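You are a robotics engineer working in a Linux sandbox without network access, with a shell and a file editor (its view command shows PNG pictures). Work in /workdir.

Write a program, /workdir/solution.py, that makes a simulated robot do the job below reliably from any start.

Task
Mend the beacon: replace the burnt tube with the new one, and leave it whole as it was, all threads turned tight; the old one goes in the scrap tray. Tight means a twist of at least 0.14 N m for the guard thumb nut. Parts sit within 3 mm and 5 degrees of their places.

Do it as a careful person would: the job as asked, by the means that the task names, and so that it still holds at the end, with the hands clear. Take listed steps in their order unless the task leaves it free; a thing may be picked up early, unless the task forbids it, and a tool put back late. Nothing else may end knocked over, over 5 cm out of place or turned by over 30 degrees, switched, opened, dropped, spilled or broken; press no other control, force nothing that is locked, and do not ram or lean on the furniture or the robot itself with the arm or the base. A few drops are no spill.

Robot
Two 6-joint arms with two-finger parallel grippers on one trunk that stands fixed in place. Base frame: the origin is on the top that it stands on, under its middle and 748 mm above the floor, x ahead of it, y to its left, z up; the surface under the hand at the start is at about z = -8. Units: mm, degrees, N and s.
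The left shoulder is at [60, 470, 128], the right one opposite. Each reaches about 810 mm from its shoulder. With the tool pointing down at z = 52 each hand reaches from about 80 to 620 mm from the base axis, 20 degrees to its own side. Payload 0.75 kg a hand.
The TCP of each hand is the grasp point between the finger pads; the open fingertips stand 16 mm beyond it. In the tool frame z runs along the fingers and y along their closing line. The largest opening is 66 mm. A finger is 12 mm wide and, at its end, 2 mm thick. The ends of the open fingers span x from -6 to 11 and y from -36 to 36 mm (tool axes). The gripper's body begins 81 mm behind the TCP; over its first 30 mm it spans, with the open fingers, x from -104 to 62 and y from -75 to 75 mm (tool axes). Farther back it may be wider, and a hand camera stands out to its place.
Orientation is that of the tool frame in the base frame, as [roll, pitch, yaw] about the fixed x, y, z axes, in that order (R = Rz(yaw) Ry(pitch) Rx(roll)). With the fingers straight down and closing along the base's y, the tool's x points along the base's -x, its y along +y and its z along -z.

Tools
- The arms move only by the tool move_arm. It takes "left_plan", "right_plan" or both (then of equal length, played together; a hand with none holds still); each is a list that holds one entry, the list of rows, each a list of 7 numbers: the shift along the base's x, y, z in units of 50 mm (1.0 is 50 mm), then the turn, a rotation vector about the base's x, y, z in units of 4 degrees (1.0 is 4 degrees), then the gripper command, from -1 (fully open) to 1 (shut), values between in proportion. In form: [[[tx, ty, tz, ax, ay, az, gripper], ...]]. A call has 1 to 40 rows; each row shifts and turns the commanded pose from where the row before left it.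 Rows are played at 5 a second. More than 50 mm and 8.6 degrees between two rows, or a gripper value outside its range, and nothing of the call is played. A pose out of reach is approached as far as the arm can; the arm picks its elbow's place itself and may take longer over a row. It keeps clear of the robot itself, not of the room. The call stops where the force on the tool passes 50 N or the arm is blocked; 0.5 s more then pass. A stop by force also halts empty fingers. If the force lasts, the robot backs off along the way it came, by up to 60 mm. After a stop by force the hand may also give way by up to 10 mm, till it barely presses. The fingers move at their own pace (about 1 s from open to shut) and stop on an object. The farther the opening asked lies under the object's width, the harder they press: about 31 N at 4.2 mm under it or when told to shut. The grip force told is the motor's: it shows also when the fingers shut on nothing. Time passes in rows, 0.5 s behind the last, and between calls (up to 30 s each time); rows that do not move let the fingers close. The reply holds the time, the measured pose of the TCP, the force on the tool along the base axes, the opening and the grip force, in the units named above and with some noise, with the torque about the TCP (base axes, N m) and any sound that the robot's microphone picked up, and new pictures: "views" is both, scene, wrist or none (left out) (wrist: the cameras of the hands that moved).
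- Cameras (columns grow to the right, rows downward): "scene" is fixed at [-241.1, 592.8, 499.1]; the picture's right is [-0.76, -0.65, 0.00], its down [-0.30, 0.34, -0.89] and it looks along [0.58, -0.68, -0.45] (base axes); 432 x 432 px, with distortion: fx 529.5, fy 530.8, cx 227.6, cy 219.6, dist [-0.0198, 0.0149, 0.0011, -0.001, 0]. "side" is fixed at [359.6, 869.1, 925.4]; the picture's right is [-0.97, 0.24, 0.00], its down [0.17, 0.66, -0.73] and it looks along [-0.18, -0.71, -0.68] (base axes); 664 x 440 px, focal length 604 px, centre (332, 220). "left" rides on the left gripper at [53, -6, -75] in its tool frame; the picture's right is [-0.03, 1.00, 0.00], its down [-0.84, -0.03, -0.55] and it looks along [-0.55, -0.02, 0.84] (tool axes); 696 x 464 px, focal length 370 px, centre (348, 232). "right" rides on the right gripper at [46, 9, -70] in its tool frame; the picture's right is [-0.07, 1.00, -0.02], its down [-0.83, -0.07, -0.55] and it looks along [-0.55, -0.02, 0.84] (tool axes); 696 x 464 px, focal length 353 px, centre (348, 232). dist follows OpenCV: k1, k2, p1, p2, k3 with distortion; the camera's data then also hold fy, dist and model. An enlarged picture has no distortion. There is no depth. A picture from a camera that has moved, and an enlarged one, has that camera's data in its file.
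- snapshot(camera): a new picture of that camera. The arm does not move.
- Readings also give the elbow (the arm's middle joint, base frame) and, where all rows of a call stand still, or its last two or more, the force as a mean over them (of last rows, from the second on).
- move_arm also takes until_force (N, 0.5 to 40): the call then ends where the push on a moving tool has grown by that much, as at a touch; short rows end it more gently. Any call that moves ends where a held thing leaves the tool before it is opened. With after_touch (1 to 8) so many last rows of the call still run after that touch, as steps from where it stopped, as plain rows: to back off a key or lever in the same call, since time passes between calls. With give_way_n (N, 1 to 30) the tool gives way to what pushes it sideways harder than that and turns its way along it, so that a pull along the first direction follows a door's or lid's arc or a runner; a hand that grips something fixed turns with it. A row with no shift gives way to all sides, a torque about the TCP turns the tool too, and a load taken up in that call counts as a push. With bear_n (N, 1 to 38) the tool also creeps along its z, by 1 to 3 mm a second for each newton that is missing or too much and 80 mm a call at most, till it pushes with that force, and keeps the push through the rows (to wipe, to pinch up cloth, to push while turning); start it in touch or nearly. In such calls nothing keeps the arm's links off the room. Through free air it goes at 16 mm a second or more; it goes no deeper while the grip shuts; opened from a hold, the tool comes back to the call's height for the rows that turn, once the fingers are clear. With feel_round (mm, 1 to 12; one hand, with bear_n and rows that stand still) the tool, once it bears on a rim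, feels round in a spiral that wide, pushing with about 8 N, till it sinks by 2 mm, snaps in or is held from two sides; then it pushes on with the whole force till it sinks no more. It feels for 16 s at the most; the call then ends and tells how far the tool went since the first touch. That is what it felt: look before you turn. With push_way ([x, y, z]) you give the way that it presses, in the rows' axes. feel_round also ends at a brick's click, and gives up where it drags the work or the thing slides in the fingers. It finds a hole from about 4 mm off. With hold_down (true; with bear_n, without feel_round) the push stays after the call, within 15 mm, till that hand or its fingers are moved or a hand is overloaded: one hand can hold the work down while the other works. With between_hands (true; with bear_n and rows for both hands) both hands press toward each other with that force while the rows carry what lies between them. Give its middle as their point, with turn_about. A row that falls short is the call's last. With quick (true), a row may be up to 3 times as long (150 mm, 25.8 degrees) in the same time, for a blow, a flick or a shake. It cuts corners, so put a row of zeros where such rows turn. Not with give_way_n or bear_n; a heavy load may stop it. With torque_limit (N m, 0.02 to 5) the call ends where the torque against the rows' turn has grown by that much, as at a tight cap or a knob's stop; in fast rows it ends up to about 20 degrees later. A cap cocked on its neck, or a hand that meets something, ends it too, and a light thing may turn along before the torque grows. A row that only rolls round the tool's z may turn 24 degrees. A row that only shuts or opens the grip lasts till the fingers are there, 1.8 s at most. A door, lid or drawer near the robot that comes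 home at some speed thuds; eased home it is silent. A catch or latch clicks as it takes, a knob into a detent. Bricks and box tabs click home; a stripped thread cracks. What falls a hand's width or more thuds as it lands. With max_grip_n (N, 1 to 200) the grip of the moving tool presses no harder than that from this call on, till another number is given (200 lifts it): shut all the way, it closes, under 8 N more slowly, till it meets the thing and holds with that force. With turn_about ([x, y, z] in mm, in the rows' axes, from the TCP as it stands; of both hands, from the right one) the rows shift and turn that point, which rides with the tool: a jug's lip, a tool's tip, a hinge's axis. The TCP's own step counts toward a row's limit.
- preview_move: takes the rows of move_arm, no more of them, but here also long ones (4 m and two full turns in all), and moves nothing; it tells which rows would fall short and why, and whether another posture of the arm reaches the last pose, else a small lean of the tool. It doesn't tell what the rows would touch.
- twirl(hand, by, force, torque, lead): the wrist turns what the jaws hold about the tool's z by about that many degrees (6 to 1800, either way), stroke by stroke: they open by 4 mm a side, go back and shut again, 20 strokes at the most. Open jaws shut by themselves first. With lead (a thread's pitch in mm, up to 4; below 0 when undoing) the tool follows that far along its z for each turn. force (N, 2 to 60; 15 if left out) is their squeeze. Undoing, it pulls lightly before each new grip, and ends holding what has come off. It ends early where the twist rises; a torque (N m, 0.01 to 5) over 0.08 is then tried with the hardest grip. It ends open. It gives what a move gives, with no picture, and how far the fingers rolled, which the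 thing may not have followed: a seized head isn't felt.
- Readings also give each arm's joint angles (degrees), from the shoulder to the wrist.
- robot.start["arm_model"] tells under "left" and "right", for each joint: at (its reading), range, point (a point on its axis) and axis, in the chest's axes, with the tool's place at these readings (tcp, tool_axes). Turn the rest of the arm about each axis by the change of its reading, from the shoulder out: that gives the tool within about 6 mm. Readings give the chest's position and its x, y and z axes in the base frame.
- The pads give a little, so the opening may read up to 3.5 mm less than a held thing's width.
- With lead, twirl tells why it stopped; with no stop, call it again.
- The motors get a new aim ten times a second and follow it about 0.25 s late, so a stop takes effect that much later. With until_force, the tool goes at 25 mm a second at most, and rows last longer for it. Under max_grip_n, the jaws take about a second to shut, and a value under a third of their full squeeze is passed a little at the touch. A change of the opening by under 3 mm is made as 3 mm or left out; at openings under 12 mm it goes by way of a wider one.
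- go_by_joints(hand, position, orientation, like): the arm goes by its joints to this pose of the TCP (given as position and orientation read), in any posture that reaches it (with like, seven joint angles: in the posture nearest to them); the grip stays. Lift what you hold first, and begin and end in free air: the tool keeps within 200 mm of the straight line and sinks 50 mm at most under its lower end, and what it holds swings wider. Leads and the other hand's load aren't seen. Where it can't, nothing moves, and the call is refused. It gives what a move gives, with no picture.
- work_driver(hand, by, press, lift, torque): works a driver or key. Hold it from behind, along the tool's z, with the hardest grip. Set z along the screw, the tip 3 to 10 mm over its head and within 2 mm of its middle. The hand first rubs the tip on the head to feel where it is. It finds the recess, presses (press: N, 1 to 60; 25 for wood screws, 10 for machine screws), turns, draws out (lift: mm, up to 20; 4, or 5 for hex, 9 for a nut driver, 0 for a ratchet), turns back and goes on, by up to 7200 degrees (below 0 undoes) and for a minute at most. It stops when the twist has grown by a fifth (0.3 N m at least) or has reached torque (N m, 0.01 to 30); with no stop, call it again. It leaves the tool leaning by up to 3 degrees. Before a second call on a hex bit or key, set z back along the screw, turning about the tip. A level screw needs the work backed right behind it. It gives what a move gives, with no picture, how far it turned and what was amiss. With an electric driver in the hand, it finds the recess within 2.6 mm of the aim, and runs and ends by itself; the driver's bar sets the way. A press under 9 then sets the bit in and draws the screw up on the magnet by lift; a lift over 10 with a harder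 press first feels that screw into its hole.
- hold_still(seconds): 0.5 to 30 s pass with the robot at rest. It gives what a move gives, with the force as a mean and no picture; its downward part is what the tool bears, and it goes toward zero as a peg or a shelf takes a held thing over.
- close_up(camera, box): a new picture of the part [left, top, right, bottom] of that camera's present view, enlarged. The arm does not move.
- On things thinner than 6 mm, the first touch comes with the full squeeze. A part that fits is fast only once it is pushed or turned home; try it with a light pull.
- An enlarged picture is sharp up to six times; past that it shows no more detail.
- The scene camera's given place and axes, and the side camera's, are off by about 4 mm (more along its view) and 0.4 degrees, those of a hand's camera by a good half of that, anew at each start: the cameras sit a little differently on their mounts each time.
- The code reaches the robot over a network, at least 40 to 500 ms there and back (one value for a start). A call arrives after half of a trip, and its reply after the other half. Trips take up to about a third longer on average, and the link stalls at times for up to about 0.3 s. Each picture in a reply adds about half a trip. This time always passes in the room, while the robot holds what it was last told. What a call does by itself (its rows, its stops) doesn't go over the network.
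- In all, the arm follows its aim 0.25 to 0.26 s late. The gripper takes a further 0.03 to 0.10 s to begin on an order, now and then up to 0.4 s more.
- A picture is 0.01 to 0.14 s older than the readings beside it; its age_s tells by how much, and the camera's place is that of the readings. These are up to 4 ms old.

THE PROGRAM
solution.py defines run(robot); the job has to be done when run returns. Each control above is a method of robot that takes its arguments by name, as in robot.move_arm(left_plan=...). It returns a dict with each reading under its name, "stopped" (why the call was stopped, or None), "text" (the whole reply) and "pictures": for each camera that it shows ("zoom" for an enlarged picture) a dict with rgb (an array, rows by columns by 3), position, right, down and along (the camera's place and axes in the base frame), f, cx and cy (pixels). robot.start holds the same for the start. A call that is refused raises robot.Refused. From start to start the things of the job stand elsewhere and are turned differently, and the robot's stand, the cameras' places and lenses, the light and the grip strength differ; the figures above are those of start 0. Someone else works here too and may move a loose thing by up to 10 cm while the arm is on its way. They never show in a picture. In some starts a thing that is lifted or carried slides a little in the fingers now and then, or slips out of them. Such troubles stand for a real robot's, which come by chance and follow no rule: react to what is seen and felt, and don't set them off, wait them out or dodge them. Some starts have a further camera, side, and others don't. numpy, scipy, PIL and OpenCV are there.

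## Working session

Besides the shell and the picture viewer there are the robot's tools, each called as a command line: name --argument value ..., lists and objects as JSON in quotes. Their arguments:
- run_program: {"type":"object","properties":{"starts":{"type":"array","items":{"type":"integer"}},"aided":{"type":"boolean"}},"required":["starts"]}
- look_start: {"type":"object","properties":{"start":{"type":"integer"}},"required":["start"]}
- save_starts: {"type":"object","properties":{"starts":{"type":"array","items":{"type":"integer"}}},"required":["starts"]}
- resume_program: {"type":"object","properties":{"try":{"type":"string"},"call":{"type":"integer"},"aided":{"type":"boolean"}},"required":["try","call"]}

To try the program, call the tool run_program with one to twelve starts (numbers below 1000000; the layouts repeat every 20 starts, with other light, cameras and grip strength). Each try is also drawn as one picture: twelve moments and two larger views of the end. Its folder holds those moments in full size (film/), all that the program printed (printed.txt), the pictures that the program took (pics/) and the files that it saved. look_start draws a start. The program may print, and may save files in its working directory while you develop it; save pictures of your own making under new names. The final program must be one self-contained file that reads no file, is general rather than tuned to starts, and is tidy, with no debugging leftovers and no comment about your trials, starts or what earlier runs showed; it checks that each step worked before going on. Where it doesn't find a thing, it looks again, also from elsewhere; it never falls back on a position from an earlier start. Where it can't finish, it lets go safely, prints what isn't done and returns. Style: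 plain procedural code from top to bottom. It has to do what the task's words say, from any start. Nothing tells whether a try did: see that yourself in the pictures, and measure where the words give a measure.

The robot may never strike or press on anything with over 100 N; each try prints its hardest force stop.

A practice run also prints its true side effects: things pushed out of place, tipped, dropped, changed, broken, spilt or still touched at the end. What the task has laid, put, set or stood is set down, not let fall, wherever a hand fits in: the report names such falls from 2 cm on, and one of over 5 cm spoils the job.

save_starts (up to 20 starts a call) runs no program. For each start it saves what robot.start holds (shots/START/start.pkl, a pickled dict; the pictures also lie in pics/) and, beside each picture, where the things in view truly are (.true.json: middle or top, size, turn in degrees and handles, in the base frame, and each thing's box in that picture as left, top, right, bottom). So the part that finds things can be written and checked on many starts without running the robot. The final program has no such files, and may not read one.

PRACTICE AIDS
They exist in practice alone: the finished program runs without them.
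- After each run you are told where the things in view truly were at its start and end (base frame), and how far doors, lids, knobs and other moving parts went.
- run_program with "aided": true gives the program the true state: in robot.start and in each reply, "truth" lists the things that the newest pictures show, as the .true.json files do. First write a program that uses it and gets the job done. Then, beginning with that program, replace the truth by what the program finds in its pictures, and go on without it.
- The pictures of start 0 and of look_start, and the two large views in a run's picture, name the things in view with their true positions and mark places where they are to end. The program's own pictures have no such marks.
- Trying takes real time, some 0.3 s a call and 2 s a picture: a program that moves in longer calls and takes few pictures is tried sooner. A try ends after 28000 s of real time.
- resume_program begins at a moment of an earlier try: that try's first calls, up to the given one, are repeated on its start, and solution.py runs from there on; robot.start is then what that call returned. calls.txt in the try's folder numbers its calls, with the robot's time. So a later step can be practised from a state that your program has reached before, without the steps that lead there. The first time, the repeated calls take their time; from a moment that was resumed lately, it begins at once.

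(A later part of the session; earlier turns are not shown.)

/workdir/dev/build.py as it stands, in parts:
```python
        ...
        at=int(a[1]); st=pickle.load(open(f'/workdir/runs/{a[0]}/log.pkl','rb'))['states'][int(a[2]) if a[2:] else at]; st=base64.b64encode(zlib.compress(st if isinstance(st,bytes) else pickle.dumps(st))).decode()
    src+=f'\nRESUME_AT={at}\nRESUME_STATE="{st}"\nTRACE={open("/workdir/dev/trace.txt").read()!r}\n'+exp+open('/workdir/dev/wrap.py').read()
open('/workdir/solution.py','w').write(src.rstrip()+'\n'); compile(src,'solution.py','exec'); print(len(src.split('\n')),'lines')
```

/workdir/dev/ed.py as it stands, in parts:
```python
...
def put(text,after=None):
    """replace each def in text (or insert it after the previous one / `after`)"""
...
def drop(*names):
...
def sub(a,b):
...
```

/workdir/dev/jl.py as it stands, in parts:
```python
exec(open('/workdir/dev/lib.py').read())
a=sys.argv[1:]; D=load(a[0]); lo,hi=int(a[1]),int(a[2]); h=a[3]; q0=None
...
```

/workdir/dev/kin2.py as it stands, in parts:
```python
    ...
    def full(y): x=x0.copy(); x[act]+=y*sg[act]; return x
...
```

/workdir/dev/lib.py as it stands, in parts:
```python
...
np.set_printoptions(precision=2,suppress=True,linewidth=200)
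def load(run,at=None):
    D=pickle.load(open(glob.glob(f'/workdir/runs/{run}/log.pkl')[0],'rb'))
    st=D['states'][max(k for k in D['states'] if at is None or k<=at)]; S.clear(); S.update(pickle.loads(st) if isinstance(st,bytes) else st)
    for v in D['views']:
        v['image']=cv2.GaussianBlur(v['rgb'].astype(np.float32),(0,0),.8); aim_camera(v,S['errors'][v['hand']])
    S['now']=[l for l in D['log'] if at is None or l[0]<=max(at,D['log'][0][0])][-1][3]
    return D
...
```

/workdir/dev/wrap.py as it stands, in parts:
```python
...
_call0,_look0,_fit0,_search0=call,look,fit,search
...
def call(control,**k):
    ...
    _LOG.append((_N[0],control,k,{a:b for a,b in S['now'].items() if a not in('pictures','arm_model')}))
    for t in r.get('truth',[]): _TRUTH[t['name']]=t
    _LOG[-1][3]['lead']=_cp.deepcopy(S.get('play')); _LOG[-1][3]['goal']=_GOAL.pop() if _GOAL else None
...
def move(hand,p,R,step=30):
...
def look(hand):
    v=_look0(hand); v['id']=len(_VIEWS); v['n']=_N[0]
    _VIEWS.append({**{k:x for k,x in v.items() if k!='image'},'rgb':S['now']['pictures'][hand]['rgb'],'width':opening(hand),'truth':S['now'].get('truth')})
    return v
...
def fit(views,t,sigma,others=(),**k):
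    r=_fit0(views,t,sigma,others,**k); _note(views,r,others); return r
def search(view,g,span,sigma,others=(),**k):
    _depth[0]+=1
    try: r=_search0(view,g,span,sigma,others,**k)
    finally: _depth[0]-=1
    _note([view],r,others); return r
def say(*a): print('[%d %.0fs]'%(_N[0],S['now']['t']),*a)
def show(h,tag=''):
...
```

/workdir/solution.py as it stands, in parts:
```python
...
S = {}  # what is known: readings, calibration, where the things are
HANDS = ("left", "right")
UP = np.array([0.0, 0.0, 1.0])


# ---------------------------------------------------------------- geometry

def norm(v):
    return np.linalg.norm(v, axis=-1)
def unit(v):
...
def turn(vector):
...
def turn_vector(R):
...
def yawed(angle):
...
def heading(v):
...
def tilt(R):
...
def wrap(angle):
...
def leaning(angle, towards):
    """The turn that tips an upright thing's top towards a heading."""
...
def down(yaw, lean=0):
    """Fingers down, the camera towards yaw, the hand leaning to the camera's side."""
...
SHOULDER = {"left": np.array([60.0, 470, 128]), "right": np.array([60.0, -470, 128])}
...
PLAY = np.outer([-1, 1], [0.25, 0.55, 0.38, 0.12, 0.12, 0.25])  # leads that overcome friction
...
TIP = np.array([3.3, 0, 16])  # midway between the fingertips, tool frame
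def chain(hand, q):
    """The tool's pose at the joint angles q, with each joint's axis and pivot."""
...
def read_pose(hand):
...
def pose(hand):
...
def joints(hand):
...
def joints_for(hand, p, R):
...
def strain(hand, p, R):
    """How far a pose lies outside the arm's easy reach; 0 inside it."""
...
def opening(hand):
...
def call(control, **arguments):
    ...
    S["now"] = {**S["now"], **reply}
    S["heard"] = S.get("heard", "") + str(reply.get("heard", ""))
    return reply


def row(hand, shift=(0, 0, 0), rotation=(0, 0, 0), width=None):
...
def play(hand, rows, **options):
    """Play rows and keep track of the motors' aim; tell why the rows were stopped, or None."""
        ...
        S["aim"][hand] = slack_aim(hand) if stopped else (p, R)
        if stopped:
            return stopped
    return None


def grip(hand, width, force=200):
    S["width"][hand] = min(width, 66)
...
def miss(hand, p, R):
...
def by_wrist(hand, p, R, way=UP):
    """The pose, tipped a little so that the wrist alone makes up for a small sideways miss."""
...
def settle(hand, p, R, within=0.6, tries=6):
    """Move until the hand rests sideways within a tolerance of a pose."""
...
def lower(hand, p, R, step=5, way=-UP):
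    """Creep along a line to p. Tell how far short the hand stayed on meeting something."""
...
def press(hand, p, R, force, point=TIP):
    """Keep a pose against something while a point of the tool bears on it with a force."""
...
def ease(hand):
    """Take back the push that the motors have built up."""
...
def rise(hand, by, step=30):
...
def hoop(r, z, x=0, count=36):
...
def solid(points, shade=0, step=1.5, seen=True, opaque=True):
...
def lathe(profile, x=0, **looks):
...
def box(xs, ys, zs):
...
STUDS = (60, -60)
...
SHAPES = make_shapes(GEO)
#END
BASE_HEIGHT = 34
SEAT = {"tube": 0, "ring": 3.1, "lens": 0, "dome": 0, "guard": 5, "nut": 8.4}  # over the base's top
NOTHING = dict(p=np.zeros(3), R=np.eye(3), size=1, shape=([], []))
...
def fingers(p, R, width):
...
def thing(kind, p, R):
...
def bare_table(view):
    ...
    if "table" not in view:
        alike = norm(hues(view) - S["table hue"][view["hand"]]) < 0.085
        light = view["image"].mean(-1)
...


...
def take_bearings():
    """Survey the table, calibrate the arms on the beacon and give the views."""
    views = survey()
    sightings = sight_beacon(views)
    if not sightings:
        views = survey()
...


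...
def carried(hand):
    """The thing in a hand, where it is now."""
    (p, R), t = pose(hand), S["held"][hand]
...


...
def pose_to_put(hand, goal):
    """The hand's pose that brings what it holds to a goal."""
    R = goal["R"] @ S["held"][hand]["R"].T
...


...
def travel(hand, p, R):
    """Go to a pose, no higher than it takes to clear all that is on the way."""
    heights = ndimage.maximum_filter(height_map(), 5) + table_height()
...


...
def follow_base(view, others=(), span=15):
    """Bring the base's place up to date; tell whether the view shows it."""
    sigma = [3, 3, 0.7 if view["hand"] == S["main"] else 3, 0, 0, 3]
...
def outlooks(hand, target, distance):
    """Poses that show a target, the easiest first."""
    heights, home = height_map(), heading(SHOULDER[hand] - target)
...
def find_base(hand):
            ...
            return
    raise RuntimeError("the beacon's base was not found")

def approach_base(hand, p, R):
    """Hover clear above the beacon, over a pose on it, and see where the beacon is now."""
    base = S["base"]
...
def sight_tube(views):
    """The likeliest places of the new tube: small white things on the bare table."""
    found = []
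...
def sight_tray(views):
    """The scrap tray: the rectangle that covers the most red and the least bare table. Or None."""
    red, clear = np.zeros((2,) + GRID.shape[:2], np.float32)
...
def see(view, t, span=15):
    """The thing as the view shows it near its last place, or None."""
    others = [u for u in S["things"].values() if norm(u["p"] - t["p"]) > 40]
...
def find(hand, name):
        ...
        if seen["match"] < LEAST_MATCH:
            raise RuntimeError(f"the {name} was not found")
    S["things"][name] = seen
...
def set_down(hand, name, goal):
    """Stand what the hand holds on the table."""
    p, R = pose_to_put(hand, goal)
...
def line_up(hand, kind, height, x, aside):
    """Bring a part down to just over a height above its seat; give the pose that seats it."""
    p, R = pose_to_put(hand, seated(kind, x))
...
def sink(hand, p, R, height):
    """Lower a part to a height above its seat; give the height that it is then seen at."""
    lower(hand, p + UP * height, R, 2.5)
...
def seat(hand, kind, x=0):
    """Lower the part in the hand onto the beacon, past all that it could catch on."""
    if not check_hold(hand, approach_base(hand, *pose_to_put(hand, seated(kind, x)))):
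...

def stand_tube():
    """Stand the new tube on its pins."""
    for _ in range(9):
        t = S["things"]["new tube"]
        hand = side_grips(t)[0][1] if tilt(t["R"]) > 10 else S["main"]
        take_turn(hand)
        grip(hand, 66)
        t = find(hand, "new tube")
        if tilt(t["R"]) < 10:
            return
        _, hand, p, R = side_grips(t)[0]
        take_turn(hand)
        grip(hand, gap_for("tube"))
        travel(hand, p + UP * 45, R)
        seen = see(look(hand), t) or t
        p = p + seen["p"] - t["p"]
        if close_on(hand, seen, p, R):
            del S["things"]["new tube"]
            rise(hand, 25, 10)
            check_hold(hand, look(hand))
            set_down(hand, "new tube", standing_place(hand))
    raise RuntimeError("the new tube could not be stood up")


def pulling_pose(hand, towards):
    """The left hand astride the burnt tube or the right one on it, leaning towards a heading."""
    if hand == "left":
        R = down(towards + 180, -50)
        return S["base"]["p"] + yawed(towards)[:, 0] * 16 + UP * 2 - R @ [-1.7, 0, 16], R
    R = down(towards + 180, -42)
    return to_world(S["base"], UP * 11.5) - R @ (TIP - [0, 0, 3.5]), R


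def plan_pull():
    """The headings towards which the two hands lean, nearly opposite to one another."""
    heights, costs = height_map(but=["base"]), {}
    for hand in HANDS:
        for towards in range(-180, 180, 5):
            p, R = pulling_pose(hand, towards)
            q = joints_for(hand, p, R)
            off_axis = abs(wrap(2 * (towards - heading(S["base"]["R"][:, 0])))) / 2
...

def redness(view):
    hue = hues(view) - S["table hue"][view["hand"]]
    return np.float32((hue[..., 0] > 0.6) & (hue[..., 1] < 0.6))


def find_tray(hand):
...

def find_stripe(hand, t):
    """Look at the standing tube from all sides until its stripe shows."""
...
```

View /workdir/dev/t.png

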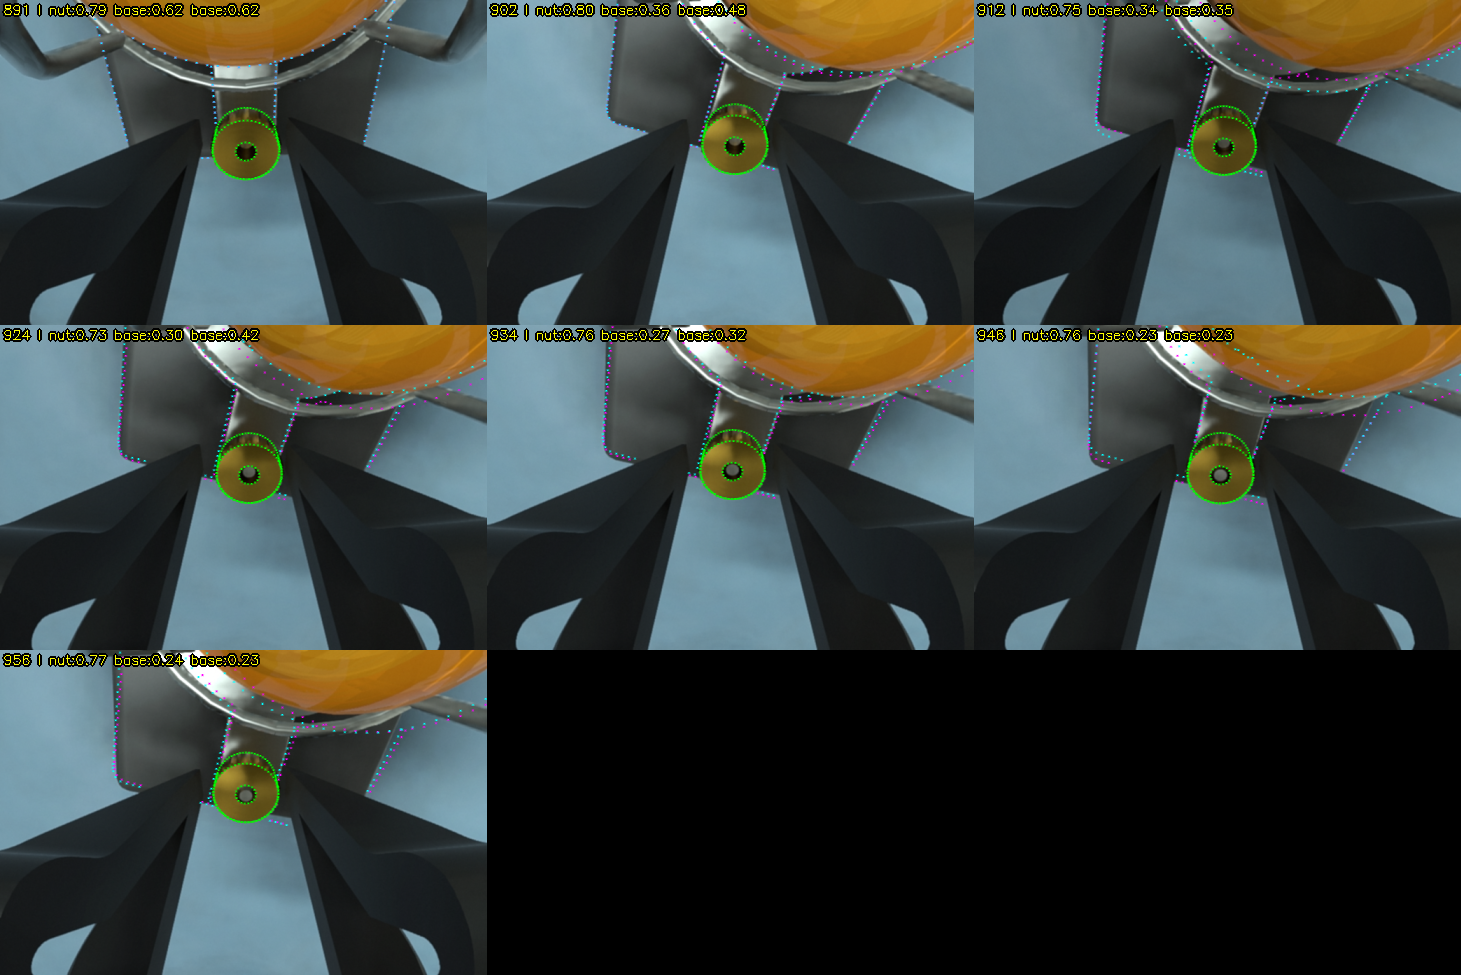

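```bash
cd /workdir
cat > src/p5_parts.py <<'E'


# ------------------------------------------------------------ holding parts

# For each part: the fingertips' height on it, its width there, the squeeze.
GRIPS = {"guard": (79.5, 22.7, 25), "dome": (46, 54.3, 15), "lens": (36, 46.3, 15),
         "ring": (4, 40.3, 15), "nut": (6, 20.7, 20), "tube": (5.5, 23.7, 20)}


def holds(hand, kind):
    return -4.5 < opening(hand) - GRIPS[kind][1] * S["size"] < 2.5


def gap_for(kind):
    return min(66, GRIPS[kind][1] * S["size"] + (9 if kind == "nut" else 14))


def carried(hand):
    """The thing in a hand, where it is now."""
    (p, R), t = pose(hand), S["held"][hand]
    return dict(t, p=p + R @ t["p"], R=R @ t["R"])


def note_hold(hand, t, hand_pose=None):
    p, R = hand_pose or pose(hand)
    S["held"][hand] = dict(t, p=R.T @ (t["p"] - p), R=R.T @ t["R"])


def begin_hold(hand, name, t, hand_pose=None):
    """The fingers have taken a round thing and brought its axis into the plane between them."""
    S["things"].pop(name, None)
    note_hold(hand, dict(t, name=name), hand_pose)
    t = S["held"][hand]
    axis, waist = t["R"][:, 2], UP * (GRIPS[t["kind"]][0] + 5)
    gripped = to_world(t, waist) * [1, 0, 1]
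    t["R"] = turn(np.degrees(np.cross(axis, unit(axis * [1, 0, 1])))) @ t["R"]
    t["p"] = t["p"] + gripped - to_world(t, waist)


def watch_hold(hand):
    """Break off if the fingers have lost their part, and note where that was."""
    if hand in S["held"] and opening(hand) < 0.6 * GRIPS[S["held"][hand]["kind"]][1]:
        t = carried(hand)
        del S["held"][hand]
        S["things"][t["name"]] = resting(t["kind"], t["p"])[0]
        raise Slipped


def measure_hold(hand, view):
    """See how the part lies in the fingers now."""
    t = carried(hand)
    sigma = [2, 2, 2, 3, 3, 3 * (t["kind"] == "guard")]
    seen = fit([view], t, sigma)
    if seen["match"] < 0.6:
        waist, R = to_world(t, UP * (GRIPS[t["kind"]][0] + 5)), pose(hand)[1]
        tips = [turn(R[:, 1] * angle) for angle in range(-12, 13, 4)]
        guesses = [dict(t, p=waist + tip @ (t["p"] - waist), R=tip @ t["R"]) for tip in tips]
        slid = search(view, guesses, [5, 5, 6], sigma, [view["fingers"]], 8)
        seen = slid if slid["match"] > seen["match"] + 0.08 else seen
    if seen["match"] > 0.35:
        note_hold(hand, t["kind"] == "tube" and by_stripe(view, seen) or seen)


def pose_to_put(hand, goal):
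    """The hand's pose that brings what it holds to a goal."""
    R = goal["R"] @ S["held"][hand]["R"].T
    return goal["p"] - R @ S["held"][hand]["p"], R


def pose_to_take(t):
    """The hand's pose on an upright part, with the camera on the part's -y side."""
    R = t["R"] @ down(-90)
    return to_world(t, UP * GRIPS[t["kind"]][0]) - R @ TIP, R


def travel(hand, p, R):
    """Go to a pose, no higher than it takes to clear all that is on the way."""
    heights = ndimage.maximum_filter(height_map(), 5) + table_height()
    points = np.vstack([hand_points(0, np.eye(3), opening(hand)), TIP])
    if hand in S["held"]:
        points = np.vstack([points, body(S["held"][hand])])
    start, start_R = pose(hand)
    level = min(start[2], p[2])
    for at, q in zip(np.linspace(start, p, 25), np.linspace(joints(hand), joints_for(hand, p, R), 25)):
        there = at + points @ chain(hand, q)[1].T
        needed = at[2] + (heights[tuple(cells(there).T)] - there[:, 2]).max() + 10
        level = max(level, min(needed, table_height() + 240))
    stages = [(np.r_[start[:2], level], start_R)] * int(level > start[2] + 3)
    stages += [(np.r_[p[:2], level], R)] * int(level > p[2] + 3) + [(p, R)]
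    for stage in stages:
        if move(hand, *stage):
            return


def go_home(hand):
    if norm(pose(hand)[0] - HOME[hand]) > 30:
        travel(hand, HOME[hand], down(180))


def take_turn(hand, width):
    """Clear the table's middle for one hand, and open it."""
    go_home("right" if hand == "left" else "left")
    if S["width"][hand] != width:
        grip(hand, width)


def close_on(hand, name, t, p, R):
    """Go down to a thing and grip it; tell whether the fingers have it."""
    above = (pose(hand)[0] - p) @ UP
    settle(hand, p + UP * above, R, 2, 3)
    lower(hand, p + UP * 8, R, 12)
    if lower(hand, p, R) < 5:
        grip(hand, 0, GRIPS[t["kind"]][2])
        if holds(hand, t["kind"]):
            begin_hold(hand, name, t)
            return True
    let_go(hand, t)
    return False


def let_go(hand, t):
    """Open the fingers round a thing and rise clear of it."""
    S["held"].pop(hand, None)
    ease(hand)
    grip(hand, gap_for(t["kind"]))
    p, R = pose(hand)
    move(hand, p + UP * 12, R, 6)
    move(hand, np.r_[p[:2], body(t)[:, 2].max() + 45], R)


def parking_place(hand):
    """A clear place for the part in a hand, near the beacon and out of the hands' way."""
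    heights, kind = height_map(), S["held"][hand]["kind"]
    top = body(thing(kind, np.zeros(3), np.eye(3)))[:, 2].max()
    room = distance_from((heights > 0) | (GRID[..., 0] < 20) | (S["ceiling"] < top + 15))
    spare = room - GRIPS[kind][1] / 2 - 30 * (kind == "guard")
    cost = norm(GRID - S["base"]["p"]) - 4 * np.minimum(spare, 35) + 1e4 * (spare < 12)
    cost += 0.5 * abs(norm((GRID - SHOULDER[hand])[..., :2]) - 370)
    best = (np.inf, None)
    for i in np.argsort(cost[::3, ::3], axis=None)[:250]:
        place, spent = GRID[::3, ::3].reshape(-1, 3)[i] + UP * table_height(), cost[::3, ::3].flat[i]
        for yaw in (0, 30, -30, 60, -60, 90, -90) if spent < best[0] else ():
            t = thing(kind, place, yawed(heading(carried(hand)["R"][:, 0]) + yaw))
            p, R = pose_to_put(hand, t)
            trouble = strain(hand, p, R) + strain(hand, p + UP * 70, R) + crowding(heights, p, R, gap_for(kind))
            trouble += max(0, 15 - room[tuple(cells(body(t)).T)].min())
            best = min(best, (spent + 50 * trouble + 0.3 * abs(yaw), t), key=lambda pair: pair[0])
    return best[1]


def set_down(hand, goal):
    """Stand what the hand holds on the table."""
    p, R = pose_to_put(hand, goal)
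    travel(hand, p + UP * 22, R)
    measure_hold(hand, look(hand))
    p, R = pose_to_put(hand, goal)
    lower(hand, p + UP * 6, R, 8)
    lower(hand, p - UP * 2, R, 2.5)
    t = carried(hand)
    S["things"][t["name"]] = dict(goal, p=np.r_[t["p"][:2], goal["p"][2]])
    let_go(hand, t)


# ------------------------------------------------------------ finding things

# How a part can rest on the table: its tilt and the height of its origin.
RESTS = {"tube": ((103, 20.1), (0, 11.3), (37, 12))}
LEAST_MATCH = 0.55


def set_fitted(parts):
    S["fitted"] = parts
    S["base"] = S["things"]["base"] = dict(S["base"], shape=assembly(parts))


def follow_base(view, others=(), span=15):
    """Bring the base's place up to date; tell whether the view shows it."""
    others = [*others, *map(carried, S["held"])]
    sigma = [3, 3, 0.7 if view["hand"] == S["main"] else 3, 0, 0, 3]
    guess = dict(S["base"], p=np.r_[S["base"]["p"][:2], S["level"]])
    t = fit([view], guess, sigma, others)
    if t["match"] < 0.7:
        turns = 6 * np.arange(-(span // 15), span // 15 + 1)
        elsewhere = search(view, spun(guess, turns), [span, span, 0], sigma, others)
        t = elsewhere if elsewhere["match"] > t["match"] + 0.1 else t
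    if t["match"] > 0.45:
        S["base"] = S["things"]["base"] = t
    return t["match"] > 0.45


def outlooks(hand, target, distance):
    """Poses that show a target, the easiest first."""
    heights, home = height_map(), heading(SHOULDER[hand] - target)
    found = []
    for yaw in (0, 60, -60, 120, -120):
        turns = [leaning(lean, home) @ down(home + yaw) for lean in (0, 15, -15, 30, 45)]
        poses = [(facing(target, R, distance + more), R) for more in (0, 50) for R in turns]
        costs = [strain(hand, p, R) + crowding(heights, p - UP * 10, R, 66) for p, R in poses]
        found.append((min(costs), poses[np.argmin(costs)]))
    found.sort(key=lambda pair: pair[0])
    return [outlook for cost, outlook in found if cost < found[0][0] + 3]


def find_base(hand):
    for outlook in outlooks(hand, S["base"]["p"], 340):
        travel(hand, *outlook)
        if follow_base(look(hand), span=120):
            return
    raise RuntimeError("the beacon's base was not found")


def approach_base(hand, p, R, top=0):
    """Hover clear above the beacon, over a pose on it, and see where the beacon is now."""
    before = S["base"]
    hanging = pose(hand)[0][2] - body(carried(hand))[:, 2].min() if hand in S["held"] else 16
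    level = max(body(before)[:, 2].max(), top) + hanging + 16
    for _ in range(3):
        travel(hand, *along_with(before, S["base"], np.r_[p[:2], level], R))
        view = look(hand)
        if follow_base(view):
            return view
        find_base(hand)
    raise RuntimeError("the beacon's base was not found")


def sight_on_beacon(hand, kind, x, grasp):
    """The part as it is seen in its seat or caught above it, or None."""
    t = seated(kind, x)
    view = approach_base(hand, *grasp(t), body(t)[:, 2].max())
    sigma = [1.5, 1.5, 1.5, 1, 1, 2 * (kind == "guard")]
    for height in [0, 3, 6] if kind == "nut" else [0]:
        seen = fit([view], raised(t, height), sigma)
        if seen["match"] > LEAST_MATCH + 0.05:
            return seen
    guesses = [raised(t, height) for height in np.arange(0, CATCHES[kind][0][0] + 3, 3)]
    seen = search(view, guesses, [6, 6, 0], [2, 2, 3, 3, 3, sigma[5]])
    return seen if seen["match"] > LEAST_MATCH - 0.05 else None


def resting(kind, place, over=0):
    """The ways in which a part may rest at a place on the table, or at a height over it."""
    guesses = []
    for angle, height in RESTS.get(kind, ((0, 0),)):
        t = thing(kind, np.r_[place[:2], table_height() + (over + height) * S["size"]], turn([0, angle, 0]))
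        guesses += spun(t, range(0, 360, 15) if angle else range(0, 180, 10) if kind == "guard" else [0])
    return guesses


def sigma_for(t):
    return [4, 4, 1.5, 3, 3, 8] if tilt(t["R"]) > 5 else [4, 4, 1.5, 0.3, 0.3, 8 * (t["kind"] == "guard")]


def table_round(view, place, radius):
    """The share of a circle that shows the bare table."""
    return sample(bare_table(view), project(view, place + hoop(radius, 0))).mean()


def sight_tube(views):
    """The new tube: a small white thing on the bare table. Or None."""
    found = []
    for view in views:
        table, light = bare_table(view), view["image"].mean(-1)
        white = plain(view) & (light > 0.9 * (light * table).sum() / (table.sum() + 1))
        for blob in blobs(ndimage.binary_opening(white, iterations=2), 60):
            place = at_height(view, blob.mean(0), table_height() + 18)
            pixel = norm(place - view["C"]) / view["f"]
            if len(blob) * pixel ** 2 < 3500 and table_round(view, place, 42) > 0.45 and pixel < 2:
                t = search(view, resting("tube", place), [14, 14, 0], [4, 4, 1.5, 0.3, 0.3, 8])
                found.append(dict(t, merit=t["match"] * shown(view, t)))
    return max(found, default=None,
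               key=lambda t: sum(u["merit"] ** 4 for u in found if norm(u["p"] - t["p"]) < 20) + t["merit"])


def sight_tray(views):
    """The scrap tray: the rectangle that covers the most red and the least bare table. Or None."""
    red, clear = np.zeros((2,) + GRID.shape[:2], np.float32)
    for view in views:
        pixels = project(view, GRID + UP * (table_height() + 22))
        red += in_view(view, pixels) * sample(redness(view), pixels)
        clear += in_view(view, pixels) * sample(bare_table(view), pixels)
    evidence = (red - clear) / np.maximum(red + clear, 1)
    offsets, best = GRID[:41, :41] - GRID[20, 20], (0.2, None)
    for yaw in range(0, 180, 10):
        inside = np.float32((abs(offsets @ yawed(yaw)) <= [72, 56, 1]).all(-1))
        score = cv2.filter2D(evidence, -1, cv2.blur(inside, (3, 3))) / inside.sum()
        place = GRID.reshape(-1, 3)[score.argmax()] + UP * table_height()
        best = max(best, (score.max(), dict(thing("tray", place, yawed(yaw)), size=1)), key=lambda pair: pair[0])
    return best[1]


def see(view, t):
    """The thing as the view shows it near its last place, or None."""
    others = [u for u in S["things"].values() if norm(u["p"] - t["p"]) > 40]
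    turns = (0, -15, 15) if sigma_for(t)[5] else (0,)
    seen = search(view, spun(t, turns), [15, 15, 0], sigma_for(t), others)
    return seen if seen["match"] > LEAST_MATCH else None


def scour(view, name, radius):
    """The likeliest sighting of a loose part within a radius of its last place, or None."""
    t, found = S["things"][name], []
    parts = [u for key, u in S["things"].items() if key not in (name, "base", "tray")]
    steps = 60 * np.arange(-round(radius / 60), round(radius / 60) + 1)
    for place in t["p"] + box(steps, steps, (0,)):
        on_base = (abs(to_local(S["base"], place)[:2]) < [110, 80]).all()
        if norm(place - t["p"]) < radius + 30 and norm(place - view["C"]) < 520 and in_view(view, project(view, place)):
            for over in (0, BASE_HEIGHT)[:1 + on_base]:
                guesses = resting(t["kind"], place, over)
                u = search(view, guesses, [32, 32, 0], sigma_for(guesses[0]), tries=3)
                free = ((abs(to_local(S["base"], u["p"])[:2]) < [80, 50]).all() if over
                        else table_round(view, u["p"], GRIPS[t["kind"]][1] / 2 + 22) > 0.3)
                if free and u["match"] > LEAST_MATCH and all(norm(u["p"] - v["p"]) > 17 for v in parts):
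                    found.append(u)
    return max(found, default=None, key=lambda u: u["match"] * shown(view, u) ** 0.5)


def look_closely(hand, name):
    t = S["things"][name]
    travel(hand, *outlooks(hand, body(t).mean(0), 200)[0])
    view = look(hand)
    return see(view, t) or scour(view, name, 0)


def find(hand, name):
    """Look for a loose part where it was, then round there, then all over the table."""
    last = S["things"][name]
    take_turn(hand, 66)
    seen = look_closely(hand, name)
    for outlook in outlooks(hand, last["p"], 330)[:3] + [None]:
        if seen:
            break
        if outlook:
            travel(hand, *outlook)
        views = [look(hand)] if outlook else survey()
        hints = filter(None, [scour(view, name, 150 if outlook else 600) for view in views])
        for hint in sorted(hints, key=lambda t: -t["match"])[:5]:
            S["things"][name] = hint
            seen = seen or look_closely(hand, name)
        S["things"][name] = last
    if not seen:
        raise RuntimeError(f"the {name} was not found")
    S["things"][name] = seen
    return seen


# ------------------------------------------------ taking off and putting on

# The heights over its seat at which a part can catch on its way down, and at which it is past that.
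CATCHES = {"guard": [(68, 50), (16.7, 0)], "dome": [(60, 45), (3.9, 0)], "lens": [(50, 40), (18, 0)],
           "ring": [(47, 38), (16, 0)], "nut": [(14.5, 6.6)], "tube": [(11.3, 7)]}


def take(hand, name, grasp):
    """Pick up a standing part, turning the hand about it if that gives more room; tell whether that worked."""
    t, heights = S["things"][name], height_map(but=[name])
    take_turn(hand, gap_for(t["kind"]))

    def effort(yaw):
        p, R = grasp(*spun(t, [yaw]))
        return strain(hand, p, R) + crowding(heights, p, R, gap_for(t["kind"])) + abs(yaw) / 30

    yaw = min(range(-180, 180, 15), key=effort)
    p, R = grasp(*spun(t, [yaw]))
    travel(hand, np.r_[p[:2], body(t)[:, 2].max() + 36], R)
    seen = see(look(hand), t)
    if not seen:
        return False
    turned, = spun(seen, [yaw])
    if not close_on(hand, name, seen if t["kind"] in ("tube", "guard") else turned, *grasp(turned)):
        return False
    rise(hand, 25, 10)
    return True


def lift_off(hand, name, t):
    """Grip a part on the beacon and lift it clear; tell whether that worked."""
    p, R = pose_to_take(dict(t, R=S["base"]["R"]))
    if not close_on(hand, name, t, p, R):
        return False
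    set_fitted([part for part in S["fitted"] if part[0] != name])
    lower(hand, p + UP * 20, R, 7, UP)
    lower(hand, p + UP * (CATCHES[name][0][0] + 12) * S["size"], R, 20, UP)
    return True


def take_off(hand, name, x=0, grasp=pose_to_take, loosen=lift_off):
    """Take a part off the beacon and park it; if it falls on the way, pick it up again."""
    kind = name.split()[-1]
    for _ in range(6):
        try:
            t = sight_on_beacon(hand, kind, x, grasp)
            if not t and name in S["things"]:
                set_fitted([part for part in S["fitted"] if part != (kind, x)])
                find(hand, name)
                taken = take(hand, name, grasp)
            else:
                taken = loosen(hand, name, t or seated(kind, x))
            if taken:
                set_down(hand, parking_place(hand))
                S["things"][name] = see(look(hand), S["things"][name]) or find(hand, name)
                return
        except Slipped:
            rise(hand, 30)
    raise RuntimeError(f"the {name} did not come off")


def line_up(hand, kind, height, x, aside):
    """Bring a part down to just over a height above its seat; give the pose that seats it."""
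    p, R = pose_to_put(hand, seated(kind, x))
    move(hand, p + UP * (height + (28 if kind == "nut" else 10)), R, 15)  # a nut would hide its stud
    view = look(hand)
    measure_hold(hand, view)
    follow_base(view)
    p, R = pose_to_put(hand, seated(kind, x))
    p = p + aside
    for attempt in range(8):  # joints at rest move in jerks, so a miss is mended by coming down anew
        move(hand, *by_wrist(hand, p + UP * (height + 10), R), 12)
        lower(hand, p + UP * (height + 2.5), R, 2.5)
        askew = turn_vector(R @ pose(hand)[1].T) * [0.3, 0.3, 1 if kind == "guard" else 0.1]
        if max(norm(miss(hand, p, R)[:2]), norm(askew)) < 0.55 + 0.05 * attempt + 0.8 * (height > 30):
            break
    return p, R


def sink(hand, p, R, height):
    """Lower a part to a height above its seat; give the height that it is then seen at."""
    lower(hand, p + UP * height, R, 2.5)
    measure_hold(hand, look(hand))
    t = carried(hand)
    return t["p"][2] - seated(t["kind"])["p"][2]


def seat(hand, kind, x):
    """Lower the part in the hand onto the beacon, past all that it could catch on."""
    approach_base(hand, *pose_to_put(hand, seated(kind, x)))
    for catch, past in np.array(CATCHES[kind]) * S["size"]:
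        for aside in [0, 0, *hoop(1, 0, count=4), *hoop(2, 0, count=6)]:
            if sink(hand, *line_up(hand, kind, catch, x, aside), past - 2) < past + 2.2:
                break
            ease(hand)
        else:
            return False
    return kind != "tube" or push_home(hand)


def put_on(hand, name, x=0, grasp=pose_to_take):
    """Fetch a part and set it in its seat, until it is seen to sit there."""
    kind = name.split()[-1]
    known = kind != "tube"
    for _ in range(7):
        if not known and kind == "tube":
            ready_tube()
        elif not known:
            find(hand, name)
        known = False
        try:
            if not take(hand, name, grasp):
                continue
            if not seat(hand, kind, x):
                set_down(hand, standing_place(hand) if kind == "tube" else parking_place(hand))
                continue
            S["things"][name] = carried(hand)
            let_go(hand, S["things"][name])
        except Slipped:
            rise(hand, 30)
        t = sight_on_beacon(hand, kind, x, grasp)
        if t:
            S["things"][name], known = t, True
            off = t["p"] - seated(kind, x)["p"]
            if norm(off[:2]) < 3 and off[2] < 2.8 + THREAD * (kind == "nut") and tilt(t["R"]) < 5:
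                del S["things"][name]
                set_fitted(S["fitted"] + [(kind, x)])
                return
    raise RuntimeError(f"the {name} could not be put in its seat")
E
cat > src/p6_nuts.py <<'E'


# -------------------------------------------------------------- thumb nuts

STROKE = 40  # as far as the fingers can turn beside the guard
THREAD = 6.6  # how far a nut rises from tight to free
NUTS = {"first nut": STUDS[0], "second nut": STUDS[1]}


def risen(nut):
    return to_local(S["base"], nut["p"])[2] - SEAT["nut"]


def nut_pose(nut):
    """The hand's pose on a nut, leaning a little away from the guard."""
    outward = heading(nut["R"][:, 0] * S["stud"])
    R = leaning(4.5, outward) @ down(outward + S["camera side"])
    return to_world(nut, UP * (GRIPS["nut"][0] + 4)) - R @ [0.3, 0, 12], R


def choose_stance(x):
    """Choose the hand for the nut at x, and whether its camera is to be outside or over the guard."""
    heights, efforts = height_map(but=["base"]), {}
    for side in (0, 180):
        S.update({"stud": x, "camera side": side})
        p, R = nut_pose(seated("nut", x))
        poses = [(p + UP * 50, R), (p, R @ yawed(30)), (p, R @ yawed(-30))]
        for hand in HANDS:
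            efforts[hand, side] = 3 * (hand != S["main"]) + sum(
                strain(hand, *pair) + crowding(heights, *pair, 30) for pair in poses)
    hand, S["camera side"] = min(efforts, key=efforts.get)
    return hand


def sight_nut(hand, nut):
    """The nut on its stud as the hand sees it now, or None. The base's place follows it."""
    view, base = look(hand), S["base"]
    nut = search(view, [dict(nut, R=base["R"])], [8, 8, 0], [3, 3, 1.5, 0, 0, 0])
    if nut["match"] < 0.45:
        return None
    stud = np.array([S["stud"], 0, 0])
    block = dict(base, p=np.r_[nut["p"][:2], base["p"][2]], shape=([solid(BLOCK["points"] - stud)], []))
    cage = dict(base, shape=([lathe([(39, 0), (39, 75)])], []))
    block = search(view, spun(block, range(-9, 10, 3)), [0, 0, 0], [0.7, 0.7, 0.7, 0, 0, 3], [nut, cage])
    R = block["R"] if block["match"] > 0.4 else base["R"]
    S["base"] = S["things"]["base"] = dict(base, p=np.r_[nut["p"][:2], base["p"][2]] - R @ stud * S["size"], R=R)
    return dict(nut, R=R)


def reach_nut(hand, nut):
    """Bring the open fingers down from over the guard to either side of a nut."""
    take_turn(hand, gap_for("nut"))
    p, R = nut_pose(nut)
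    move(hand, p + UP * 60 + unit((p - S["base"]["p"]) * [1, 1, 0]) * 8, R)
    settle(hand, p + UP * 20, R, 2, 3)
    nut = sight_nut(hand, nut)
    return nut if nut and lower(hand, *nut_pose(nut), 7) < 3 else None


def turning_axis(R, nut):
    """A roll of the wrist disturbs the base least, but a nut that is nearly free must stay upright."""
    return -UP if risen(nut) > THREAD - 1.4 else R[:, 2]


def centre_on_nut(hand, nut, roll):
    """Open the fingers and centre them on the nut, rolled; give the nut as seen, or None."""
    take_turn(hand, gap_for("nut"))
    nut = sight_nut(hand, nut)
    if nut:
        p, R = nut_pose(nut)
        settle(hand, p, turn(turning_axis(R, nut) * roll) @ R, 1.2, 3)
        ease(hand)
    return nut


def strokes(hand, nut, way):
    """Turn the nut on (way 1) or off (way -1) in quick strokes; tell whether it grew stiff."""
    half = turning_axis(S["aim"][hand][1], nut) * way * STROKE / 2
    there = [row(hand, rotation=half, width=0)] * 2 + [row(hand, width=0)]
    back = [row(hand, rotation=-half)] * 2 + [row(hand)]
    stopped = play(hand, (there + back) * 6, max_grip_n=200, quick=True, torque_limit=0.1)
    if stopped:
        grip(hand, gap_for("nut"))
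    return bool(stopped)


def wrench(hand, way, torque):
    """One slow stroke, bearing down so that the base stays put; tell whether the torque was reached."""
    grip(hand, 0)
    press(hand, *pose(hand), -UP * 8)
    stopped = play(hand, [row(hand, rotation=S["aim"][hand][1][:, 2] * way * STROKE / 16)] * 16, torque_limit=torque)
    if not stopped:
        ease(hand)
    grip(hand, gap_for("nut"))
    return "torque" in (stopped or "")


def base_stayed(view, rise):
    """Tell that the base has not come up with the nut."""
    base, held, x = S["base"], [carried(view["hand"])], S["stud"]
    tipped = base["R"] @ turn([0, -np.sign(x) * np.degrees(rise / 140), 0])
    lifted = dict(base, p=base["p"] + UP * rise * 80 / 140, R=tipped)
    return search(view, spun(base, (-4, 0, 4)), [6, 6, 0], [3, 3, 0.3, 0, 0, 3], held)["match"] > max(
        0.35, search(view, [lifted], [6, 6, 0], [3, 3, 0.3, 0.3, 0.3, 3], held)["match"])


def lift_nut(hand, name, nut):
    """Try with a light pull whether the nut comes off."""
    grip(hand, 0, GRIPS["nut"][2])
    begin_hold(hand, name, nut)
    p, R = pose(hand)
    if lower(hand, p + UP * 16, R, 4, UP) < 2 and base_stayed(look(hand), 16):
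        return True
    lower(hand, p, R)
    ease(hand)
    del S["held"][hand]
    return False


def turn_off(hand, name, nut):
    """Unscrew a nut until it rises no more and lift it off; tell whether that worked."""
    nut, stiff, before = reach_nut(hand, nut), True, -9
    set_fitted([part for part in S["fitted"] if part != ("nut", S["stud"])])
    for _ in range(30):
        nut = nut and centre_on_nut(hand, nut, STROKE / 2)
        if not nut:
            break
        if risen(nut) > THREAD - 1.6 and (stiff or risen(nut) < before + 0.25):
            nut = centre_on_nut(hand, nut, 0)
            if nut and lift_nut(hand, name, nut):
                return True
            stiff, before = False, -9
        elif stiff:
            wrench(hand, -1, 0.6)
            stiff = False
        else:
            before, stiff = risen(nut), strokes(hand, nut, -1)
    let_go(hand, seated("nut", S["stud"]))
    return False


def turn_tight(hand, nut):
    """Run a nut down its thread and tighten it; tell whether it is down and tight."""
    nut, limits, before = reach_nut(hand, nut), [], 99
    for _ in range(36):
        nut = nut and centre_on_nut(hand, nut, -STROKE / 2)
        if not nut:
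            break
        if not limits:
            stiff = strokes(hand, nut, 1)
            limits = [0.22, 0.17] if stiff or risen(nut) > before - 0.1 else []
            before = risen(nut)
        elif wrench(hand, 1, limits.pop(0)) and not limits:
            if risen(nut) < 1.5:
                let_go(hand, nut)
                return True
            nut = centre_on_nut(hand, nut, STROKE / 2)  # stiff too early: it is cocked
            if nut:
                wrench(hand, -1, 0.6)
    let_go(hand, seated("nut", S["stud"]))
    return False


def unscrew(name):
    take_off(choose_stance(NUTS[name]), name, NUTS[name], nut_pose, turn_off)


def screw_on(name):
    x = NUTS[name]
    hand = choose_stance(x)
    for _ in range(3):
        if name in S["things"]:
            put_on(hand, name, x, nut_pose)
        nut = sight_on_beacon(hand, "nut", x, nut_pose)
        if not nut:
            set_fitted(S["fitted"][:-1])
            S["things"][name] = resting("nut", seated("nut", x)["p"])[0]
        elif turn_tight(hand, nut):
            return
    raise RuntimeError(f"the {name} could not be turned tight")
E
python - <<'E'
import sys; sys.path.insert(0,'dev')
from ed import *
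drop('redness')
put('''
def redness(view):
    hue = hues(view) - S["table hue"][view["hand"]]
    return np.float32((hue[..., 0] > 0.6) & (hue[..., 1] < 0.6))
''',after='plain')
put('''
def raised(t, by):
    return dict(t, p=t["p"] + UP * by)
''',after='spun')
sub('''        if stopped:
            return stopped
    return None


def grip''','''        watch_hold(hand)
        if stopped:
            return stopped
    return None


def grip''')
sub('''UP = np.array([0.0, 0.0, 1.0])
''','''UP = np.array([0.0, 0.0, 1.0])


class Slipped(Exception):
    """A part has slipped out of the fingers."""
''')
sub('''    S["heard"] = S.get("heard", "") + str(reply.get("heard", ""))''','''    S["heard"] += str(reply.get("heard", ""))''')
sub('"nut": 8.4}','"nut": 7.2}')
sub('''BASE_HEIGHT = 34''','''BLOCK = SHAPES["base"][0][0]
BASE_HEIGHT = 34''')
put('''
def side_grips(name, hands):
    """Ways to take a tube that is not upright, the best first: cost, hand, pose."""
    t, heights, ways = S["things"][name], height_map(but=[name]), []
    for skew in (45, 55, 70, 80, 90) if tilt(t["R"]) > 60 else (0, 17, 35):
        for camera in (180, 0):
            for sideways in (0, 20, -20):
                p, R = side_grip(t, skew, camera, sideways)
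                for hand in hands:
                    cost = crowding(heights, p, R, gap_for("tube")) + strain(hand, p, R) + strain(hand, p + UP * 50, R)
                    cost += 1.5 * (skew > (55 if camera else 45)) + abs(tilt(t["R"]) - skew) / 100 + abs(sideways) / 40
                    ways.append((cost + 0.3 * (camera == 0) + 0.3 * (hand != S["main"]), hand, p, R))
    return sorted(ways, key=lambda way: way[0])


def pick_up_tube(name, hands):
    """Lift a tube that is not upright; give the hand that has it, or None."""
    t = S["things"][name]
    _, hand, p, R = side_grips(name, hands)[0]
    take_turn(hand, gap_for("tube"))
    travel(hand, p + UP * 45, R)
    view = look(hand)
    seen = see(view, t) or fit([view], t, sigma_for(t))
    if seen["match"] < 0.35 or not close_on(hand, name, seen, p + seen["p"] - t["p"], R):
        return None
    rise(hand, 25, 10)
    measure_hold(hand, look(hand))
    return hand
''')
put('''
def stand_tube():
    """Stand the new tube on its pins."""
    for _ in range(10):
        upright = tilt(S["things"]["new tube"]["R"]) < 10
        t = find(S["main"] if upright else side_grips("new tube", HANDS)[0][1], "new tube")
        if tilt(t["R"]) < 10:
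            return t
        try:
            hand = pick_up_tube("new tube", HANDS)
            if hand:
                set_down(hand, standing_place(hand))
        except Slipped:
            continue
    raise RuntimeError("the new tube could not be stood up")


def ready_tube():
    """Have the new tube stand, and look at it from all sides until its stripe shows."""
    hand = S["main"]
    for offset in (0, 20, -20):
        t = stand_tube()
        for yaw in heading(SHOULDER[hand] - t["p"]) + offset + np.array([0, 70, 140, -70, -140]):
            R = down(yaw)
            places = [t["p"] + UP * 115 + R[:, 0] * out for out in (75, 45, 15)]
            travel(hand, min(places, key=lambda p: strain(hand, p, R) + crowding(height_map(), p, R, 66)), R)
            view = look(hand)
            seen = see(view, t)
            if seen and by_stripe(view, seen):
                S["things"]["new tube"] = by_stripe(view, seen)
                return
    raise RuntimeError("the new tube's stripe was not found")


def bear_on_base(towards):
    """Hold the base down with the left hand."""
    take_turn("left", 52 * S["size"])
    approach_base("left", *pulling_pose("left", towards))
    p, R = pulling_pose("left", towards)
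    settle("left", p + UP * 25, R, 2, 3)
    follow_base(look("left"))
    p, R = pulling_pose("left", towards)
    lower("left", p - UP * 2, R)
    touch = pose("left")
    press("left", *touch, -UP * 10)
    return touch


def grip_burnt_tube(towards):
    grip("right", gap_for("tube"))
    for distance in (45, 18):
        p, R = pulling_pose("right", towards)
        settle("right", p - R[:, 2] * distance, R, 2, 3)
        follow_base(look("right"), [fingers(*pose("left"), opening("left"))])
    p, R = pulling_pose("right", towards)
    lower("right", p, R, 5, R[:, 2])
    grip("right", 0)
    return pose("right")


def pull_tube():
    """The left hand holds the base down while the right one pulls the burnt tube ever harder."""
    towards = plan_pull()
    touch = bear_on_base(towards["left"])
    p, R = pulling_pose("right", towards["right"])
    back = yawed(towards["right"])[:, 0]
    travel("right", p - R[:, 2] * 130, R)
    for _ in range(3):
        hold = grip_burnt_tube(towards["right"])
        S["heard"] = ""
        for force in range(3, 40, 3):
            press("left", *touch, -UP * np.clip(0.7 * force, 10, 17))
            press("right", *hold, (UP + 0.2 * back) * force)
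            free = miss("right", *hold)[2] - miss("left", *touch)[2] > 16
            if free:
                break
        ease("right")
        out = free and (holds("right", "tube") or "pop" in S["heard"])
        if out:
            set_fitted([])
            break
    else:
        grip("right", gap_for("tube"))
    move("right", pose("right")[0] + UP * 30 + back * 90, R)
    ease("left")
    rise("left", 70)
    go_home("left")
    if not out:
        raise RuntimeError("the burnt tube could not be pulled")
    begin_hold("right", "burnt tube", seated("tube"), hold)


def scrap_tube():
    """Pull the burnt tube and lay it in the tray, until the tray's floor shows it."""
    pull_tube()
    for _ in range(5):
        try:
            if "right" not in S["held"]:
                find("right", "burnt tube")
                if not pick_up_tube("burnt tube", ["right"]):
                    continue
            measure_hold("right", find_tray("right"))
            set_down("right", place_in_tray("right"))
        except Slipped:
            rise("right", 30)
        take_turn("right", 66)
        view, tray = find_tray("right"), S["things"]["tray"]
        floor = project(view, to_world(tray, box(range(-50, 51, 4), range(-34, 35, 4), (16,))))
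        if sample(redness(view), floor).mean() < 0.94:
            S["things"].pop("burnt tube", None)
            return
    raise RuntimeError("the burnt tube is not in the tray")
''')
drop('find_stripe')
put('''
def survey(shift=0):
    """Look over the whole table from above with both hands."""
    for hand in HANDS:
        p, R = pose(hand)
        move(hand, [p[0] - 20, p[1], 330], R)
    views = []
    for hand, side in zip(HANDS, (1, -1)):
        for x, y, lean in ((320, 200, 10), (210, 110, 10), (90, 100, 0), (90, 170, 22), (220, 240, 15)):
            move(hand, [x, side * (y + shift), 330], down(180, -lean), 45)
            views.append(look(hand))
        move(hand, HOME[hand], down(180), 45)
        views.append(look(hand))
        seen = np.vstack([hues(v)[v["image"].mean(-1) > 60] for v in views if v["hand"] == hand])
        counts = ndimage.gaussian_filter(np.histogram2d(*seen.T, 100, [[-1, 1], [-1, 1]])[0], 1)
        common = np.argwhere((counts == ndimage.maximum_filter(counts, 7)) & (counts > 0.2 * counts.max()))
        S["table hue"][hand] = min(common, key=sum) / 50 - 0.99  # the bluest common colour
    return views
''')
sub('''        views = survey()
        sightings = sight_beacon(views)
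    if not''','''        views += survey(60)
        sightings = sight_beacon(views)
    if not''')
sub('''        if outlook:
            travel(hand, *outlook)
''','''        travel(hand, *outlook or (HOME[hand], down(180)))
''')
E
cat > src/p8_run.py <<'E'


# ----------------------------------------------------------------- the job

def look_round():
    views = take_bearings()
    tube, tray = sight_tube(views), sight_tray(views)
    if not (tube and tray):
        views += survey(60)
        tube, tray = sight_tube(views), sight_tray(views)
    if not (tube and tray):
        raise RuntimeError("the new tube or the scrap tray was not found")
    S["things"].update({"new tube": tube, "tray": tray})
    carve(views)
    for hand, towards in plan_pull().items():
        keep_clear(*pulling_pose(hand, towards), 50)


def withdraw():
    """Set down whatever is still held and take both hands away."""
    for hand in list(S["held"]):
        try:
            set_down(hand, standing_place(hand) if S["held"][hand]["kind"] == "tube" else parking_place(hand))
        except Slipped:
            continue
    for hand in HANDS:
        if "fixed" in S:
            go_home(hand)


def run(robot):
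    S.clear()
    S.update({"robot": robot, "now": robot.start, "size": 1.0, "things": {}, "held": {}, "heard": "",
              "table hue": {}, "ceiling": np.full(GRID.shape[:2], 999.0),
              "errors": {hand: np.zeros(15) for hand in HANDS},
              "play": dict.fromkeys(HANDS, PLAY), "width": dict.fromkeys(HANDS, 66),
              "fitted": [(kind, 0) for kind in ("tube", *COVERS)] + [("nut", x) for x in STUDS]})
    S["aim"] = {hand: (read_pose(hand)[0] + UP * 6, down(180)) for hand in HANDS}
    work(job())


COVERS = ("ring", "lens", "dome", "guard")


def job():
    steps = [("find the parts", look_round), ("stand the new tube ready", stand_tube)]
    steps += [(f"take off the {name}", unscrew, name) for name in NUTS]
    steps += [(f"take off the {name}", lambda name: take_off(S["main"], name), name) for name in COVERS[::-1]]
    steps += [("put the burnt tube in the tray", scrap_tube)]
    steps += [(f"put on the {name}", lambda name: put_on(S["main"], name), name) for name in ("new tube", *COVERS)]
    steps += [(f"turn the {name} tight", screw_on, name) for name in NUTS]
    return steps


def work(steps):
    for i, (_, step, *arguments) in enumerate(steps):
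        try:
            step(*arguments)
        except (RuntimeError, S["robot"].Refused) as trouble:
            print(f"Stopped: {trouble}. Not done: " + "; ".join(left[0] for left in steps[i:]))
            break
    withdraw()
E
echo "look_round* stand_tube* take_off* pull_tube* scrap_tube* put_on* screw_on* turn_tight* turn_off sight_on_beacon sink find lift_nut wrench push_home find_base choose_stance plan_pull" > dev/trace.txt
python - <<'E'
s=open('/workdir/dev/wrap.py').read()
s=s.replace("def search(view,g,span,sigma,others=(),**k):","def search(view,g,span,sigma,others=(),tries=4):").replace("_search0(view,g,span,sigma,others,**k)","_search0(view,g,span,sigma,others,tries)")
s=s.replace("    for t in r.get('truth',[]): _TRUTH","    if r.get('heard') or r['stopped']: say('  !',r.get('heard',''),(r['stopped'] or '')[:70],[S['now'][h+'_ft_torque'][2] for h in HANDS])\n    for t in r.get('truth',[]): _TRUTH")
s=s.replace("def say(*a): print('[%d %.0fs]'%(_N[0],S['now']['t']),*a)","_OUT=open('say.txt','w')\ndef say(*a): print('[%d %.0fs]'%(_N[0],S['now']['t']),*a,file=_OUT,flush=True)")
s=s.replace("'rgb':S['now']['pictures'][hand]['rgb']","'png':cv2.imencode('.png',S['now']['pictures'][hand]['rgb'])[1]")
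open('/workdir/dev/wrap.py','w').write(s)
s=open('/workdir/dev/lib.py').read()
s=s.replace("""    for v in D['views']:
        v['image']=cv2.GaussianBlur(v['rgb'].astype(np.float32),(0,0),.8); aim_camera(v,S['errors'][v['hand']])
""","""    D['views']=[aim_camera(V(v),S['errors'][v['hand']]) for v in D['views']]
""").replace("def load(","""class V(dict):
    def __missing__(s,k):
        if k=='rgb': return cv2.imdecode(s['png'],1)
        if k=='image': s[k]=cv2.GaussianBlur(s['rgb'].astype(np.float32),(0,0),.8); return s[k]
        raise KeyError(k)
def load(""")
open('/workdir/dev/lib.py','w').write(s)
E
python dev/build.py; python -m pyflakes solution.py 2>&1 | head; grep -n "check_hold\|ON_TABLE\|centre_hold\|on_stud" src/*; df -h /workdir | tail -1; du -sh runs
```

```text
1938 lines
python3.13: No module named pyflakes
src/p7_tube.py:265:    check_hold(hand, look(hand))
/dev/vda        252G  3.1G   79G   4% /
1.4G	runs
```

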